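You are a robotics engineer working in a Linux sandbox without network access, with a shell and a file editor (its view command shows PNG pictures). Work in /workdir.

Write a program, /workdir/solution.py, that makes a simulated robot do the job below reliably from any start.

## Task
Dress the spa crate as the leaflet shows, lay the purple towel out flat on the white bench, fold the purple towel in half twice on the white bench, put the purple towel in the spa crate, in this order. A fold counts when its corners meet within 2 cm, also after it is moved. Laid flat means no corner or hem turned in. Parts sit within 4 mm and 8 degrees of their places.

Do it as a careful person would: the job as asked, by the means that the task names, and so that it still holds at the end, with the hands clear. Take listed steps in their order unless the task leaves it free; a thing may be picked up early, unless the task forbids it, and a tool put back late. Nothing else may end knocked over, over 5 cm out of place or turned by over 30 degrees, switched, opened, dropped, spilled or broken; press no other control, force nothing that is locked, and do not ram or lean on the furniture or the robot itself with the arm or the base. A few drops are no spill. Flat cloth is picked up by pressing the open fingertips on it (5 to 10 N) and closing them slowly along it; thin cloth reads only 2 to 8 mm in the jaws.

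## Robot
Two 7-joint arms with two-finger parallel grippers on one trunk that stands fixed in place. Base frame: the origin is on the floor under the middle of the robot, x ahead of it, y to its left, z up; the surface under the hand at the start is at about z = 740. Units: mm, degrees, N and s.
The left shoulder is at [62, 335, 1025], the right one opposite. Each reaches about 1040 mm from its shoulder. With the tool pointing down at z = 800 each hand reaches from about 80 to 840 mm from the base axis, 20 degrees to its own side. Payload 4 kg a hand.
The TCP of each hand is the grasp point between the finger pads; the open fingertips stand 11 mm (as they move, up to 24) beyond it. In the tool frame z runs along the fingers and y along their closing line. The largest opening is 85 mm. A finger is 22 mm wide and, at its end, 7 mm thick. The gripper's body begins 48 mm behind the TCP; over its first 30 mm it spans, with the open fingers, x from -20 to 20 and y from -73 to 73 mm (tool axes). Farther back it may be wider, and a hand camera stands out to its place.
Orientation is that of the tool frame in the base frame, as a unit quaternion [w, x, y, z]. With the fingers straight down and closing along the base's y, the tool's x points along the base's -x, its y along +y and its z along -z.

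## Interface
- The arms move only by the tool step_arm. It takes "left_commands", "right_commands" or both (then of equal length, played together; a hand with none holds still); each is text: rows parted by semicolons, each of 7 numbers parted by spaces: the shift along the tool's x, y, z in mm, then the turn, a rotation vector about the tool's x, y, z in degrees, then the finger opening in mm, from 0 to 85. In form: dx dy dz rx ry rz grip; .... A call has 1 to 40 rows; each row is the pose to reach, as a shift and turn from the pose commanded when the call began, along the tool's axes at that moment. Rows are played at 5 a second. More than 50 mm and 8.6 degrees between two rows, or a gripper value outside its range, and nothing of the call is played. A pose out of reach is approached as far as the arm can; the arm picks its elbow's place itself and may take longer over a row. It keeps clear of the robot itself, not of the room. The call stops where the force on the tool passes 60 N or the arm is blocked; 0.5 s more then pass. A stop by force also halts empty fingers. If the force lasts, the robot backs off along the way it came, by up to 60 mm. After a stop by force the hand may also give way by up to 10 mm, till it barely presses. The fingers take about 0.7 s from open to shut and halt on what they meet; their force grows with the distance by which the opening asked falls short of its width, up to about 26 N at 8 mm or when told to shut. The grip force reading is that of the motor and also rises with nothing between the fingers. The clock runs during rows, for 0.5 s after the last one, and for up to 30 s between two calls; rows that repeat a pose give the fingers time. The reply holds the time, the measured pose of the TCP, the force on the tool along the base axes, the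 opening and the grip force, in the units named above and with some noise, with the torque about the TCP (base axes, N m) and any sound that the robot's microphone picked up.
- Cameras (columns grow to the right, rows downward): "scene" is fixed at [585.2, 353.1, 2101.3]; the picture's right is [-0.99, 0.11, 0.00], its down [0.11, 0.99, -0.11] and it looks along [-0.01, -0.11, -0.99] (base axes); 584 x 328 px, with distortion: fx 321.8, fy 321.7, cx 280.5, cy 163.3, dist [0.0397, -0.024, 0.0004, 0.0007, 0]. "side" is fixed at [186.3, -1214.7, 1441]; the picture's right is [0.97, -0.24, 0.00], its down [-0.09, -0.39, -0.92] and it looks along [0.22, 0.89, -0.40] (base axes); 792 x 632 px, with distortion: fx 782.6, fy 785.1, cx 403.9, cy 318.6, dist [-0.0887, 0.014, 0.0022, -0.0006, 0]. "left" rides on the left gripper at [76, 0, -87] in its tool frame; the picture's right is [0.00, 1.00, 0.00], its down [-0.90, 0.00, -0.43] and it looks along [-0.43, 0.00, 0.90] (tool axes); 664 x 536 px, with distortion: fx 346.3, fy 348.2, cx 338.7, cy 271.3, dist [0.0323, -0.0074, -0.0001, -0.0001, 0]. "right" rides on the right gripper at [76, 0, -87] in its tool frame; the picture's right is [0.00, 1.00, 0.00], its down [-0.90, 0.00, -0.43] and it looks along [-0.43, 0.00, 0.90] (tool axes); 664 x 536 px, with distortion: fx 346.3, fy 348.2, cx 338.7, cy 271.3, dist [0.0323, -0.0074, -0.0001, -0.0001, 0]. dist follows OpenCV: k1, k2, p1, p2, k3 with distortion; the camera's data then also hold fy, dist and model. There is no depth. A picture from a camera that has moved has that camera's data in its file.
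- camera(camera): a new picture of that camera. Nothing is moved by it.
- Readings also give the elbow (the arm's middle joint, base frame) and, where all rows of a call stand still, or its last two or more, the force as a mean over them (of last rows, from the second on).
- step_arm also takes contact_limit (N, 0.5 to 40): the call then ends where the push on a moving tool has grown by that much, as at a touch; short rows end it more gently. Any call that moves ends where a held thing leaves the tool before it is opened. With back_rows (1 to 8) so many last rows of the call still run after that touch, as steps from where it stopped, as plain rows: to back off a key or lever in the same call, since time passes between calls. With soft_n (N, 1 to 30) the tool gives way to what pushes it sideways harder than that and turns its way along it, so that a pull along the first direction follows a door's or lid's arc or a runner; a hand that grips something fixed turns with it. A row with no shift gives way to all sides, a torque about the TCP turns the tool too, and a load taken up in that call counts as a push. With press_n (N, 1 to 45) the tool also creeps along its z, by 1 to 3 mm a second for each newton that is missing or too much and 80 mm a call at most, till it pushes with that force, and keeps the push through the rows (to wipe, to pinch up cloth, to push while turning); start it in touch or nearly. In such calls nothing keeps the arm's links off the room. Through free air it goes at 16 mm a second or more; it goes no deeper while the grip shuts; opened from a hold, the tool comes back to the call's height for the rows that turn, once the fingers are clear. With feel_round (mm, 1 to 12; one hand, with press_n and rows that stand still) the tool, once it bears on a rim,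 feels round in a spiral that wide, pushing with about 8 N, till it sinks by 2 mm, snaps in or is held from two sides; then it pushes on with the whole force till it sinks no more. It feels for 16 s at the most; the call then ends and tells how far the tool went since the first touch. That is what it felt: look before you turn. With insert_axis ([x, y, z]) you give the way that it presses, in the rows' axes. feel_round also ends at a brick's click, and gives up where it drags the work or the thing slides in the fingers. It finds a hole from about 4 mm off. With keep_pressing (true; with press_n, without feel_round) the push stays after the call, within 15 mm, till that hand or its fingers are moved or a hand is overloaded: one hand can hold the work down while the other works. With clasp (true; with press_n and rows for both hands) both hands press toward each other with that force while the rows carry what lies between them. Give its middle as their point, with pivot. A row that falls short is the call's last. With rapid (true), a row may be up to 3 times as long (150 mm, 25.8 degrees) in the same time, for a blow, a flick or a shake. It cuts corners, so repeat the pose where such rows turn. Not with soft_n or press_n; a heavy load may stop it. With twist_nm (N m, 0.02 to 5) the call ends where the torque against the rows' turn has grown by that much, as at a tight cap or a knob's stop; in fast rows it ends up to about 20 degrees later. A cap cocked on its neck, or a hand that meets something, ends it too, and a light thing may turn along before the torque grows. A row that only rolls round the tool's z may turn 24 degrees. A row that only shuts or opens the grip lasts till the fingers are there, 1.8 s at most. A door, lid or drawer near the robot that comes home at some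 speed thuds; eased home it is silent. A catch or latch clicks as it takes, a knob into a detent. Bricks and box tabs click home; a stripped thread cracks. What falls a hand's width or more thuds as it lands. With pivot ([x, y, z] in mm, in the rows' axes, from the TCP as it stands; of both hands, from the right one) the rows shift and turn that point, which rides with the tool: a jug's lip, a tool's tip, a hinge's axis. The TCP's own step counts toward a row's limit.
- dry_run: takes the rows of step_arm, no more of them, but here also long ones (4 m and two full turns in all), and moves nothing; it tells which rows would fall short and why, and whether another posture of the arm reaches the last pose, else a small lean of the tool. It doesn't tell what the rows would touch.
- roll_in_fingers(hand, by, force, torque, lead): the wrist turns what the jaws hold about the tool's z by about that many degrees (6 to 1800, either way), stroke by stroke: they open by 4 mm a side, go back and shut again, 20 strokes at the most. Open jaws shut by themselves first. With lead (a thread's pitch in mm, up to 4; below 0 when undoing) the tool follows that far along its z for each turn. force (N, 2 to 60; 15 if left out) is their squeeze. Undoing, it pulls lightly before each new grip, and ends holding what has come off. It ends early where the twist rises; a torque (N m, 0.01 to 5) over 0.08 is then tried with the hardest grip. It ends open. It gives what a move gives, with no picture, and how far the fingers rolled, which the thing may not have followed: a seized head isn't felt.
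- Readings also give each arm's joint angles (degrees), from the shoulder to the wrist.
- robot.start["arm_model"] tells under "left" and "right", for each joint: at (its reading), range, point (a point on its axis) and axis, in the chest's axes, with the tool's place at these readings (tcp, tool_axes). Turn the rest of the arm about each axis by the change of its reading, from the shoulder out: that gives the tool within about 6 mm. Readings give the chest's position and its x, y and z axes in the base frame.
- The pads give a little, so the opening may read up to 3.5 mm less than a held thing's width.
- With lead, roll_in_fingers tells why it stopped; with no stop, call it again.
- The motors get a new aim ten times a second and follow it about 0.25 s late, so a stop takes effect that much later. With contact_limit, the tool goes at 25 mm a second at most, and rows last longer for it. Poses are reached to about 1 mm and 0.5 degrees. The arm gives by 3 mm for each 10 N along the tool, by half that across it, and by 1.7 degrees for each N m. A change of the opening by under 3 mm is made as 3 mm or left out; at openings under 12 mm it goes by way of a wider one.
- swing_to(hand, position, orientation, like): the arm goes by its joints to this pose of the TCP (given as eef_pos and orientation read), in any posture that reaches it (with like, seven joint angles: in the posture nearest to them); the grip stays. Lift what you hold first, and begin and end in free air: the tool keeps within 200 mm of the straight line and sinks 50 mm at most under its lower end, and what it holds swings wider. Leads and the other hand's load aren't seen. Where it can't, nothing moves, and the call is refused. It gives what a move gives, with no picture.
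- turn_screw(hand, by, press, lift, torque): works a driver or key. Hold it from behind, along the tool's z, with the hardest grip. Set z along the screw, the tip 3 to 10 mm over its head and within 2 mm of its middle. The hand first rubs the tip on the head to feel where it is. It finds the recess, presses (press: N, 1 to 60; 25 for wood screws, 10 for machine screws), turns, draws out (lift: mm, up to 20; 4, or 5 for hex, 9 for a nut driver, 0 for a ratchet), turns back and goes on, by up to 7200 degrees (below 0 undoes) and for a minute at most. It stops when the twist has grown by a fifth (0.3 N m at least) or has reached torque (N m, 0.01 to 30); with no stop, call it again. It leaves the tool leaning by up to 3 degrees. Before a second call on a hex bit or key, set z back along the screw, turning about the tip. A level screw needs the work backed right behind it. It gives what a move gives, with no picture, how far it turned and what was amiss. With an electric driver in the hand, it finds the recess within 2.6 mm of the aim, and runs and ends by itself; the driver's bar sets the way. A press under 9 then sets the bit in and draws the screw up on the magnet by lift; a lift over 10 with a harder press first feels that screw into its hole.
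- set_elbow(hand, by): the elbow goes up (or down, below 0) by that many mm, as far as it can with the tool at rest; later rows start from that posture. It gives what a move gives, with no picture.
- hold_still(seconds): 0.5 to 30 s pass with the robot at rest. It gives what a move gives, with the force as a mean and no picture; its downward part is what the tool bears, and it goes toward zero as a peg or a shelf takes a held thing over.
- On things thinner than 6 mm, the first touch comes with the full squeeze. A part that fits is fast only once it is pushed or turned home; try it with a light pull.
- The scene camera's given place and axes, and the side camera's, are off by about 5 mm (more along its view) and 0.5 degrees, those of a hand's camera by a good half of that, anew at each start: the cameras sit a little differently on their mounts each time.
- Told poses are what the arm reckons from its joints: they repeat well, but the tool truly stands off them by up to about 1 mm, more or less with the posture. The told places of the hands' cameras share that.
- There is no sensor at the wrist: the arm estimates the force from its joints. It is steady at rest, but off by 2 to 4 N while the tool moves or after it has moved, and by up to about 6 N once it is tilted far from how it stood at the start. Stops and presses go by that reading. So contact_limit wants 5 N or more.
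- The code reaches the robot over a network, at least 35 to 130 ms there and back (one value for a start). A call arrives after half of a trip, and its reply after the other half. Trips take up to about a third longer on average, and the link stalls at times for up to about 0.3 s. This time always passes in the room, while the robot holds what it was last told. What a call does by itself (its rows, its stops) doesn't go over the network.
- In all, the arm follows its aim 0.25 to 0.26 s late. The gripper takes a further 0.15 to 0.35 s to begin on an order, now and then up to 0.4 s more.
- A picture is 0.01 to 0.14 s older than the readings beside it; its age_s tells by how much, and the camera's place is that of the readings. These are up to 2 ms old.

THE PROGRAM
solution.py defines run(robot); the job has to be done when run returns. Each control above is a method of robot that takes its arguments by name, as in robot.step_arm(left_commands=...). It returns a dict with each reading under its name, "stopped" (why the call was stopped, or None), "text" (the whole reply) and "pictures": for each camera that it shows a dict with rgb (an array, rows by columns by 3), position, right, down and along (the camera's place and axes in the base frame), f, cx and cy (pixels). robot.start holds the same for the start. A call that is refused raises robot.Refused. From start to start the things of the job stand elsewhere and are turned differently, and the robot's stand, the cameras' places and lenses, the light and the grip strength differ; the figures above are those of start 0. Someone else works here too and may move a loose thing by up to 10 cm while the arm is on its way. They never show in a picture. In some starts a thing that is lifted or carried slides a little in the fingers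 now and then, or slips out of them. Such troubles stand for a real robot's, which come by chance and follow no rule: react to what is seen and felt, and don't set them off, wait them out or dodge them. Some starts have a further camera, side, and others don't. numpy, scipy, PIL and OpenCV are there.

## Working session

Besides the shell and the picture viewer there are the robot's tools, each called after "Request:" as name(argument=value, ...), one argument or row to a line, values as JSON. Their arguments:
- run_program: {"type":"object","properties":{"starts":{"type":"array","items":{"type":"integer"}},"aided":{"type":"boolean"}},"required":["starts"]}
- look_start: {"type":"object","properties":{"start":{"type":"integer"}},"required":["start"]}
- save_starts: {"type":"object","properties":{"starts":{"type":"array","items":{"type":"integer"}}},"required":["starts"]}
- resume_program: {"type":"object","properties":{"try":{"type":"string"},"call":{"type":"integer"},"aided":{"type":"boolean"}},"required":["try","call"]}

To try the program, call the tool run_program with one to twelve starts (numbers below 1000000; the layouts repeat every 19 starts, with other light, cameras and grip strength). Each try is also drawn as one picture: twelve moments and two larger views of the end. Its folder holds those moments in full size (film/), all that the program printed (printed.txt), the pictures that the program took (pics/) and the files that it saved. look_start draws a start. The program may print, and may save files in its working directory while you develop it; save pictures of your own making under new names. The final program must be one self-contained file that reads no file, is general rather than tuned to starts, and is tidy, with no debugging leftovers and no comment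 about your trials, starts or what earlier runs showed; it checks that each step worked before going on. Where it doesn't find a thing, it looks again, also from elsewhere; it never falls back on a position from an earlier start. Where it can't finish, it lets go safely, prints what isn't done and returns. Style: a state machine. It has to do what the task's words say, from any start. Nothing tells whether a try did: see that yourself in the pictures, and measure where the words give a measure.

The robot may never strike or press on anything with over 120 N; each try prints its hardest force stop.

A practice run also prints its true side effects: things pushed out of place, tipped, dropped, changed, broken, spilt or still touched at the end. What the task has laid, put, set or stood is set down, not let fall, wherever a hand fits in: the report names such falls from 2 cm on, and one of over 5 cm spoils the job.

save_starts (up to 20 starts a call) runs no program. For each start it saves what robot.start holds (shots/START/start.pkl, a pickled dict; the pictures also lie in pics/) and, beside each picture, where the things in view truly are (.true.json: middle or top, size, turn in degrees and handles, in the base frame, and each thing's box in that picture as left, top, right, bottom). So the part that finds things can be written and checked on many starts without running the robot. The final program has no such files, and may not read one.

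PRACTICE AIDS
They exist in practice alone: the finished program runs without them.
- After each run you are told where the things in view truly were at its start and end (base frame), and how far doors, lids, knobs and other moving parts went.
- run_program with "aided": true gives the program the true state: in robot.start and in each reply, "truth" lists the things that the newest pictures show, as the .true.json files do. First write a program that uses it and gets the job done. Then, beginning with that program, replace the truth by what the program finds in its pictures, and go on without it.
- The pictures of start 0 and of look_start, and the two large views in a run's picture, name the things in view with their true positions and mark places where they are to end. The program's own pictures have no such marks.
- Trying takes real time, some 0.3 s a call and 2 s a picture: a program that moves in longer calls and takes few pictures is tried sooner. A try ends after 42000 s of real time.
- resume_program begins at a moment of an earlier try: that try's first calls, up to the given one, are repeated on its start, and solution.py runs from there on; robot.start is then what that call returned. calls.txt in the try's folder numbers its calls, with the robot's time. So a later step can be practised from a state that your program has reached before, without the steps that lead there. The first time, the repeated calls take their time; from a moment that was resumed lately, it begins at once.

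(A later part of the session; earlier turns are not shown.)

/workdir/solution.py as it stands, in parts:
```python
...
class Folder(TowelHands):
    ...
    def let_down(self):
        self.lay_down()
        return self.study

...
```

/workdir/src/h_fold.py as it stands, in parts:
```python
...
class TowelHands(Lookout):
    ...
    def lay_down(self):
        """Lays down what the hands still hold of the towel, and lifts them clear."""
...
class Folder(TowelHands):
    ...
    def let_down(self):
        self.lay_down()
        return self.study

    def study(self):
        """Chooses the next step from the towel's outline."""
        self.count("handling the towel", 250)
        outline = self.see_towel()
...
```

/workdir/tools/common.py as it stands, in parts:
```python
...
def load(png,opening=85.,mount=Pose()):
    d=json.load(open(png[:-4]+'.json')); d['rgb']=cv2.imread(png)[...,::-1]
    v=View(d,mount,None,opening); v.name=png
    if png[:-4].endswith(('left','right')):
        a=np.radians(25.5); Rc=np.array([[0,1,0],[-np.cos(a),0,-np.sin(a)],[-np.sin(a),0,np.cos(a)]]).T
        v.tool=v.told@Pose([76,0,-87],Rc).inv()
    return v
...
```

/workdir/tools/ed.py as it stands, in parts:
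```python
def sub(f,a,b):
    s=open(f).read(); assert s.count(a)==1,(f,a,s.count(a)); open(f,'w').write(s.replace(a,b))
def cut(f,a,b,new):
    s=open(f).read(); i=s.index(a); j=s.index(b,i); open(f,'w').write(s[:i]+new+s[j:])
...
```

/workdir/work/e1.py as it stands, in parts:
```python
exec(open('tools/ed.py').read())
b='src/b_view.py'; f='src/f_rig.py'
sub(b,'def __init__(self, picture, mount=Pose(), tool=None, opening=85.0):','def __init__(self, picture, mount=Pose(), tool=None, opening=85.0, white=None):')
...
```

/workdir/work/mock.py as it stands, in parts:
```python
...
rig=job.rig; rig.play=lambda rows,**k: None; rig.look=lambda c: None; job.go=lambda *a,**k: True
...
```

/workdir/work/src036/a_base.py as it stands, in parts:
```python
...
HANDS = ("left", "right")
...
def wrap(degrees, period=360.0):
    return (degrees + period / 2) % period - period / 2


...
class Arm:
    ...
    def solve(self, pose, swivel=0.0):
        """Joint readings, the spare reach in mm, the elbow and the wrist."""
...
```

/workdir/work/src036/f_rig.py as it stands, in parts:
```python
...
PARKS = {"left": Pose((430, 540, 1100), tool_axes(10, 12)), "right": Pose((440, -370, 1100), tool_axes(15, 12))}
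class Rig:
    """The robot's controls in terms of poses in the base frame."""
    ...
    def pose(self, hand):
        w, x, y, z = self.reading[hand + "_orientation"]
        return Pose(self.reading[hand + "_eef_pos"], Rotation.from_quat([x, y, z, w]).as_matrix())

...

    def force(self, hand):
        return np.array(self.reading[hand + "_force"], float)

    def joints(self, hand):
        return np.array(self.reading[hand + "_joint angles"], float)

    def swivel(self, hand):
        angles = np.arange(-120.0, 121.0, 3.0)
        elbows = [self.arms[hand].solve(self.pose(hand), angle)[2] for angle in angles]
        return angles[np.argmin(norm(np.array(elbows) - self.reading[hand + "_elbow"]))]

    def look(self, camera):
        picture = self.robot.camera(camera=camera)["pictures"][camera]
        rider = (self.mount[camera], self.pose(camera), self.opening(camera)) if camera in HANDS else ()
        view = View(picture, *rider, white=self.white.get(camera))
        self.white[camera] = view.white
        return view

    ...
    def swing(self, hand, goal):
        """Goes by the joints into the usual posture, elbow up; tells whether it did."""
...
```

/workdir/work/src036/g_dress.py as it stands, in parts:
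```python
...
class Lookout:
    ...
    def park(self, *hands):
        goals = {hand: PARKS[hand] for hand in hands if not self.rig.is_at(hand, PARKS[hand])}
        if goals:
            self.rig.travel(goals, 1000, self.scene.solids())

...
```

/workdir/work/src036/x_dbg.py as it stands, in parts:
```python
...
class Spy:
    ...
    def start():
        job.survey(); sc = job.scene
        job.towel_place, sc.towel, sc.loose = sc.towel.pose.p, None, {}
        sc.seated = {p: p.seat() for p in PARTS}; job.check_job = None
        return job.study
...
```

```bash
cd /workdir && python3 - <<'EOF'
exec(open('tools/ed.py').read())
sub('src/f_rig.py','''    def look(self, camera):''','''    def is_twisted(self, hand):
        """Whether the arm has come into another posture than the one that its poses are planned for."""
        usual = self.arms[hand].solve(self.pose(hand))[0]
        return np.abs(wrap(self.joints(hand) - usual)).max() > 80

    def look(self, camera):''')
sub(h,'''        self.lay_down()
        return self.study
''','''        self.lay_down()
        for hand in filter(self.rig.is_twisted, HANDS):
            self.park(hand)
            self.rig.swing(hand, PARKS[hand])
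        return self.study
''')
EOF
./build.sh src/y_run.py; cat src/y_run.py; python3 - <<'EOF'
exec(open('/workdir/tools/common.py').read())
class R: pass
for s in range(0,19,3):
    R.start=pickle.load(open('/workdir/shots/%d/start.pkl'%s,'rb')); rig=Rig(R)
    print(s,[(rig.is_twisted(h),rig.swivel(h),np.abs(wrap(rig.joints(h)-rig.arms[h].solve(rig.pose(h))[0])).max().round()) for h in HANDS])
print(rig.arms['left'].low,rig.arms['left'].high)
EOF
sed -n '/def survey/,/^    def choose/p' src/g_dress.py | head -50; timeout 400 python work/mock.py 2>&1 | tail -5; python tools/names.py | grep -v unused
```

```text
def run(robot):
    job = Job(robot)
    try:
        job.run()
        print("Done: the crate is dressed and the folded towel lies in it.")
    except (GiveUp, robot.Refused) as reason:
        print("Stopped: %s. Not done: %s." % (reason, "; ".join(job.undone()) or "the last check"))
        job.let_all_go()
0 [(np.False_, np.float64(-21.0), np.float64(47.0)), (np.False_, np.float64(0.0), np.float64(2.0))]
3 [(np.True_, np.float64(51.0), np.float64(89.0)), (np.False_, np.float64(-21.0), np.float64(30.0))]
6 [(np.False_, np.float64(-30.0), np.float64(65.0)), (np.False_, np.float64(12.0), np.float64(27.0))]
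9 [(np.False_, np.float64(-42.0), np.float64(68.0)), (np.False_, np.float64(-3.0), np.float64(3.0))]
12 [(np.False_, np.float64(-30.0), np.float64(79.0)), (np.False_, np.float64(18.0), np.float64(41.0))]
15 [(np.False_, np.float64(-21.0), np.float64(64.0)), (np.False_, np.float64(21.0), np.float64(43.0))]
18 [(np.False_, np.float64(-36.0), np.float64(65.0)), (np.False_, np.float64(-24.0), np.float64(39.0))]
[-175. -126. -175.    2. -175. -117. -175.] [175. 126. 175. 145. 175. 117. 175.]
    def survey(self):
        rig = self.rig
        rig.play({hand: rig.track(hand, [rig.pose(hand).at_height(max(rig.pose(hand).p[2], 1100))], 85) for hand in HANDS})
        self.park(*HANDS)
        for hand in HANDS:
            rig.swing(hand, PARKS[hand])
        views = [rig.look(camera) for camera in ("scene", *HANDS)]
        self.find_fixtures(views)
        while not self.find_crate(views):
            self.count("finding the crate", 3)
            views.append(self.view("right", at((550, 100), BENCH_Z), 550, 20, views[3:]))
        views += self.calibrate("left")
        near = self.calibrate("right")
        for _ in range(2):
            near.append(self.view("right", at((560, -150), BENCH_Z), 520, 36, near[3:]))
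        self.find_fixtures(views[:1] + views[-3:] + near)
        self.find_parts(near)
        return self.choose_part

    def choose_part(self):
    print(job.check_stowed().__name__)
          ~~~~~~~~~~~~~~~~^^
  File "<string>", line 2357, in check_stowed
  File "<string>", line 2218, in corners_meet
AttributeError: 'Job' object has no attribute 'outline'
```

```bash
cd /workdir && cat work/mock.py
```

```text
exec(''.join(open('src/'+f).read() for f in 'a_base.py b_view.py c_crate.py d_parts.py e_plan.py e_towel.py f_rig.py g_dress.py h_fold.py y_run.py'.split()))
import pickle
print(type(CRATE_HALF))
class R: pass
r=R(); r.start=pickle.load(open('shots/0/start.pkl','rb')); job=Job(r); sc=job.scene
sc.crate=Pose((520,110,740),turn(UP,160)); sc.seated={p:p.seat() for p in PARTS}
rig=job.rig; rig.play=lambda rows,**k: None; rig.look=lambda c: None; job.go=lambda *a,**k: True
job.watch_crate=lambda *a: None
def layers(m,floor=0): m.top=m.under-m.outs.sum(0)*10; return np.array([12.,5.])
job.see_layers=layers; job.folds=2
print(job.square_up().__name__)
class O:
    rim=np.array([[520,110,740.]]); box=(None,(150,200))
    def is_folded(s,n): return True
job.see_towel=lambda: O(); job.stowed=True
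print(job.check_stowed().__name__)
job.folds=1; m=Meeting(np.eye(3)[:2],np.array([600,400,740.]),(-1,1)); job.meetings=[m]
print(job.measure_fold().__name__, m.miss)
job.pinch=lambda *a,**k: None; job.carry=lambda *a,**k: None; job.see_under=lambda *a: True; job.release=lambda *a: None
rig.reading['left_opening']=6.5
for _ in range(2): job.lay_again(); print(m.flap,m.height,m.relaid)
job.folds=2; print(job.measure_fold().__name__)
job.folds=1; m=Meeting(np.eye(3)[:2],np.array([600,400,740.]),*FOLD_AIMS['left']); job.meetings=[m]; print(job.measure_fold().__name__, m.miss)
class P:
    box=(Pose((560,480,740)),np.array([147.,218])); 
    def corner(s,w): return np.array([633,589,740.])
job.outline=P(); rig.reading['left_opening']=9.5; print(job.stow().__name__, job.undone())
```

```bash
cd /workdir && sed -i 's/^job.see_layers=layers; job.folds=2/job.see_layers=layers; job.folds=2; job.corners_meet=lambda *a: True/' work/mock.py && cat >> work/mock.py <<'EOF'
job.lay_down=lambda: None; job.park=lambda *h: print('park',h); rig.swing=lambda h,g: print('swing',h)
print(job.let_down().__name__); rig.reading['left_joint angles']=[27,26,47,89,160,-73,23]; print(job.let_down().__name__)
EOF
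timeout 400 python work/mock.py 2>&1 | tail -12; python tools/names.py; grep -n -i "truth\|open(\|log(\|start [0-9]\|trial\|debug\|print(" solution.py | cut -c1-170; head -30 solution.py; wc solution.py
```

```text
check_stowed
check_job
lay_again [-11.  -6.]
[30. 20.] 10.0 True
[23.4 16.4] 11.5 True
study
lay_again [-9. -5.]
start_over ['the second fold']
study
park ('left',)
swing left
study
unused local residuals pose
unused local residuals offset
unused local residuals trial
unused local notch_share notches
unused local square_corner back
unused local corners frame
unused local corners size
unused local hem_hidden points
unused local plan_lay hand
unused local plan_lay spots
unused local __init__ chest
unused local play back
unused local set_grip here
unused local pinch start
unused local carry first
unused local release track
unused local paths side
unused local spread inward
unused local spread turned
unused local spread points
unused local fold_lengthwise goal
unused local fold_lengthwise pinch
unused local lay_again goal
unused force
264:        level = np.log(cv2.GaussianBlur(self.rgb.astype(np.float32), (0, 0), 0.7) + 4)
582:            trial = pose.nudged(x, axes)
583:            return np.hstack([patch.misfit(trial.apply(part.skin[0] * scale), trial.apply(points))
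1148:    light = sample(np.log(view.rgb.sum(-1) + 12.0), pixels)
2421:        print("Done: the crate is dressed and the folded towel lies in it.")
2423:        print("Stopped: %s. Not done: %s." % (reason, "; ".join(job.undone()) or "the last check"))
import time
from collections import Counter
from dataclasses import dataclass, replace
from functools import cached_property
from itertools import combinations, product

import cv2
import numpy as np
from scipy import ndimage
from scipy.spatial.transform import Rotation

HANDS = ("left", "right")
UP = np.array([0.0, 0.0, 1.0])
BENCH_Z = 740.0


# ---------------------------------------------------------------- geometry

def unit(v):
    v = np.asarray(v, float)
    return v / np.maximum(np.linalg.norm(v, axis=-1, keepdims=True), 1e-9)


def norm(v):
    return np.linalg.norm(v, axis=-1)


def turn(axis, degrees):
    return from_rotvec(unit(axis) * np.asarray(degrees, float)[..., None])

  2424  15077 124658 solution.py
```

```bash
cd /workdir && grep -n "force" solution.py | cut -c1-160; python3 - <<'EOF'
exec(open('tools/ed.py').read())
cut('src/f_rig.py','    def force(self, hand):','    def joints(','')
EOF
./build.sh src/y_run.py; python tools/names.py | grep -v "unused local"; grep -c "\.force" solution.py; timeout 300 python work/mock.py 2>&1 | tail -2; cp solution.py work/solution037.py; cp -r src work/src037; sed -n '/^    def choose_part/,$p' src/g_dress.py | cut -c1-200 | head -260
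```

```text
1383:    def force(self, hand):
1384:        return np.array(self.reading[hand + "_force"], float)
0
swing left
study
    def choose_part(self):
        self.part = next((part for part in PARTS if part not in self.scene.seated), None)
        return self.inspect if self.part else self.turn_to_towel

    def search(self):
        """Looks the bench over, piece by piece, for a part that is not where it was."""
        self.count("finding the " + self.part.name, 6)
        last = self.scene.loose.pop(self.part, self.rig.pose("right")).p
        places = lattice((400, 720), (-200, 120, 440), BENCH_Z)
        for place in [at(np.clip(last[:2], (350, -280), (800, 600)), BENCH_Z), *places[np.argsort(norm(places - last))]]:
            hand, views = "left" if place[1] > 250 else "right", []
            for _ in range(2):
                views.append(self.view(hand, place, 480, 34, views))
            self.find_parts(views)
            if self.part in self.scene.loose:
                return self.inspect
        raise GiveUp("the %s is nowhere to be seen" % self.part.name)

    def inspect(self):
        """Looks at the part from two sides, or more."""
        if self.part not in self.scene.loose:
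            return self.search
        views = []
        for _ in range(4):
            place = self.scene.loose[self.part].p
            views.append(self.view("left" if place[1] > 250 else "right", place, 310, 38, views[-3:]))
            doubt = self.find_parts(views[-3:]).get(self.part, np.inf) if len(views) > 1 else np.inf
            if doubt < 1:
                return self.plan
        return self.nudge if doubt < 5 and self.lies() else self.search

    def lies(self):
        return abs(self.scene.loose[self.part].R[2, 2]) < 0.7

    def nudge(self):
        """Presses the shut fingertips on a part that lies badly, and draws it into the open."""
        self.count("freeing the " + self.part.name, 6)
        rig, pose, shift = self.rig, self.scene.loose[self.part], 45 * way_out(self.scene, self.part)
        top, solids, options = at(pose.p, pose.apply(self.part.hull)[:, 2].max()), self.scene.solids(self.part), []
        for hand, side in product(HANDS, np.arange(0.0, 360, 30)):
            tool, merit = carry_pose(rig.arms[hand], solids, top, side)
            options.append((merit + comfort(rig.arms[hand], tool.moved(shift), 0, solids), hand, tool))
        _, hand, tool = max(options, key=lambda option: option[0])
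        if self.go(hand, tool.moved(40 * UP), grip=0):
            if rig.move(hand, tool.moved(-12 * UP), step=4, contact_limit=6):
                here = rig.pose(hand)
                rig.play({hand: [(here, 0)] * 8 + rig.track(hand, [here.moved(shift)], step=5)}, press_n=9)
                self.scene.loose[self.part] = pose.moved(shift)
            rig.move(hand, rig.pose(hand).at_height(CLEAR_Z + 35), step=20)
        return self.inspect

    def plan(self):
        """Chooses a grasp that leads to the seat, or else to a better place; failing both, makes room first."""
        scene, part = self.scene, self.part
        self.count("placing the " + part.name, 14)
        given = (self.rig.arms, scene, part, scene.loose[part])
        wanted = part is next(other for other in PARTS if other not in scene.seated)
        if part is BOW:
            wanted &= min(solid.distance(scene.loose[part].p) for solid in scene.things(part)) > 40
        self.transfer = plan_seating(*given) if wanted else None
        if not self.transfer or self.transfer.merit < 150:
            staging = plan_staging(*given)
            if not self.transfer or staging and staging.merit > self.transfer.merit + 15 * self.tries["placing the " + part.name]:
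                self.transfer = staging
        if self.transfer:
            return self.take
        if self.lies():
            return self.nudge
        others = [other for other in scene.loose if other is not part and norm(scene.loose[other].p - scene.loose[part].p) < 130]
        self.part = min(others, key=lambda other: norm(scene.loose[other].p - scene.loose[part].p)
                        + 50 * self.tries["placing the " + other.name], default=part)
        return self.inspect

    def take(self):
        rig, part, transfer, hand = self.rig, self.part, self.transfer, self.transfer.hand
        pose = self.scene.loose[part]
        if not self.go(hand, (pose @ transfer.grasp).at_height(CLEAR_Z + 35), grip=85):
            return self.inspect
        seen = follow_part(part, rig.look(hand), pose, (3, 3, 0.7, 1, 1, 2))
        if not seen or norm(seen.p - pose.p) > 6:
            return self.inspect
        self.taken_from = pose @ transfer.grasp
        over = min(max(solid.corners()[:, 2].max() for solid in part_solids(part, pose)) + 32, CLEAR_Z + 35)
        for aside in (0, 2.5, -2.5):
            tool = self.taken_from.moved(aside * self.taken_from.R[:, 1])
            rig.move(hand, tool.at_height(over), grip=transfer.take_opening, step=30, rest=1)
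            if not rig.move(hand, tool, step=5, contact_limit=8) or rig.pose(hand).p[2] < tool.p[2] + 5:
                break
            rig.move(hand, rig.pose(hand).at_height(over), step=25)
        else:
            return self.inspect
        self.in_hand = rig.pose(hand).inv() @ pose
        self.in_hand = self.in_hand.moved(-self.in_hand.p * [0, 1, 0])
        rig.set_grip(hand, 56 if part is BOW else transfer.width - 12, rows=4)
        if part is BOW:
            rig.set_grip(hand, 0)
        self.carry_z = CLEAR_Z + norm(self.in_hand.apply(box_corners(-part.half, part.half))).max()
        self.dropped, self.loaded = False, True
        if self.holds():
            rig.move(hand, rig.pose(hand).moved(20 * UP), rig.pose(hand).at_height(self.carry_z), step=20)
        if not self.holds():
            return self.recover
        del self.scene.loose[part]
        return self.bring_to_seat if transfer.to_seat else self.set_down

    def holds(self):
        width = self.transfer.width
        least = 30 if self.part is BOW else width - 6
        self.dropped |= "left the tool" in self.rig.reading["text"] or not least < self.rig.opening(self.transfer.hand) < width + 5
        return not self.dropped

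    def let_go(self, opening):
        rig, hand = self.rig, self.transfer.hand
        rig.set_grip(hand, opening, rows=3)
        self.loaded = False
        rig.move(hand, rig.pose(hand), rig.pose(hand).moved(25 * UP), step=10)
        rig.move(hand, rig.pose(hand).at_height(max(rig.pose(hand).p[2], CLEAR_Z + 40)), step=30)

    def recover(self):
        """The part is not in the fingers: it is sought under the hand first."""
        tool = self.rig.pose(self.transfer.hand)
        self.let_go(min(85, self.rig.opening(self.transfer.hand) + 16))
        self.scene.loose[self.part] = Pose(at(tool.p, BENCH_Z + 25))
        return self.search

    def lower(self, tool):
        """Sets the part down at a tool pose and lets go."""
        rig, hand = self.rig, self.transfer.hand
        self.go(hand, tool.at_height(self.carry_z), self.carry_z, step=35)
        if self.holds():
            rig.move(hand, tool.moved(30 * UP), step=25, rest=1)
        if self.holds():
            rig.move(hand, tool, step=4, contact_limit=6)
        if not self.holds():
            return self.recover
        self.scene.loose[self.part] = rig.pose(hand) @ self.in_hand
        self.let_go(self.transfer.leave_opening)
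        return self.choose_part

    def set_down(self):
        return self.lower(self.transfer.goal @ self.in_hand.inv())

    def put_back(self):
        hand = self.transfer.hand
        self.rig.move(hand, self.rig.pose(hand).at_height(self.carry_z), step=20)
        return self.lower(self.taken_from)

    def seat_tool(self):
        return self.scene.crate @ self.transfer.goal @ self.in_hand.inv()

    def held_solids(self):
        return part_solids(self.part, self.rig.pose(self.transfer.hand) @ self.in_hand)

    def see_bow_in_hand(self, view):
        """The soft bow creeps along the fingers as they squeeze it: notes where it now sits."""
        self.in_hand = self.in_hand.moved(-2 * UP)
        pose, squeeze = view.tool @ self.in_hand, min(1.0, (view.opening + 0.5) / 79)
        patch = Patch.near(view, BOW, pose)
        if patch:
            seen, cost = fit_patches(BOW, [patch], pose, (0.05, 0.5, 2, 0.05, 0.05, 0.5), view.tool.R, squeeze)
            if cost < 60:
                self.in_hand = Pose((view.tool.inv() @ seen).p * [1, 0, 1], self.in_hand.R)

    def bring_to_seat(self):
        """Looks at the crate with the part in hand, and goes over the seat."""
        rig, hand = self.rig, self.transfer.hand
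        for _ in range(2):
            self.watch_crate(hand, self.held_solids, None)
            there = self.holds() and self.go(hand, self.seat_tool().at_height(self.carry_z), self.carry_z, step=35)
            if not self.holds():
                return self.recover
            if there and not self.crate_has_moved(rig.look(hand), self.held_solids()):
                break
        return self.seat if there else self.put_back

    def seat(self):
        """Lowers the part into its pocket, or the bow's clip onto the wall, trying to either side if it is held up."""
        rig, hand, bow = self.rig, self.transfer.hand, self.part is BOW
        mouth = 13 if bow else INSERT_TOP - POCKET_FLOOR
        if bow:
            offsets = np.outer((0, 1, -1, 2, -2, 3, -3), 1.5 * self.scene.crate.R[:, 1])
        else:
            ways = heading(bearing(rig.pose(hand).R[:, 1]) + np.array([0, 90, 270, 0, 180, 90, 270]))
            offsets = np.array([0, 2.3, 2.3, 2.5, 2.5, 4.6, 4.6])[:, None] * ways
        rig.move(hand, self.seat_tool().at_height(self.carry_z), step=10)
        if rig.move(hand, self.seat_tool().moved((mouth + 10) * UP), step=5, contact_limit=10):
            return self.put_back if self.holds() else self.recover
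        if bow:
            self.see_bow_in_hand(rig.look(hand))
        for offset in offsets:
            tool = self.seat_tool().moved(offset)
            rig.move(hand, tool.moved((mouth + 6) * UP), step=5, rest=1)
            rig.move(hand, tool.moved(-4 * UP), step=2.5, contact_limit=14 if bow else 7)
            if not self.holds():
                return self.recover
            short = rig.pose(hand).p[2] - tool.p[2]
            if bow and short < 6.5 and "snap" not in rig.reading["text"]:
                rig.shift(hand, -12 * UP, step=2.5, contact_limit=35)
            if short < (4 if bow else 9) or bow and "snap" in rig.reading["text"]:
                self.scene.seated[self.part] = self.transfer.goal
                self.let_go(self.transfer.leave_opening)
                return self.check_part
            rig.move(hand, rig.pose(hand).at_height(tool.p[2] + mouth + 6), step=5)
        return self.put_back

    def sits(self, part, views):
        """Whether the views show the part in its place."""
        pose = self.scene.place_of(part)
        patches = [patch for patch in (Patch.near(view, part, pose) for view in views) if patch]
        if part is BOW and patches:
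            seen, cost = fit_patches(part, patches, pose, (3, 2, 3, 4, 4, 3))
            miss = pose.inv() @ seen
            return cost < 60 and norm(miss.p / (6, 8, 9)) < 1 and norm(rotvec(miss.R)) < 14
        if patches:
            return all(patch.lies_on(part, pose) for patch in patches)
        seen, share = fit_outline(part, views, pose, (1.5, 1.5, 0.5, 0.5, 0.5, 0.1))
        return part is not BOW and share > 0.55 and norm(seen.p - pose.p) < 4

    def confirm(self, part, hand, views):
        """Adds views until they show the part in its place; if three more don't, it counts as loose again."""
        for more in range(4):
            if more:
                views.append(self.view(hand, self.scene.place_of(part).p, 280, 35, views[-2:]))
            if len(views) > 1 and self.sits(part, views[-2:]):
                return True
        self.scene.loose[part] = self.scene.crate @ self.scene.seated.pop(part)
        return False

    def check_part(self):
        self.confirm(self.part, self.transfer.hand, [self.watch_crate(self.transfer.hand)])
        return self.choose_part
```

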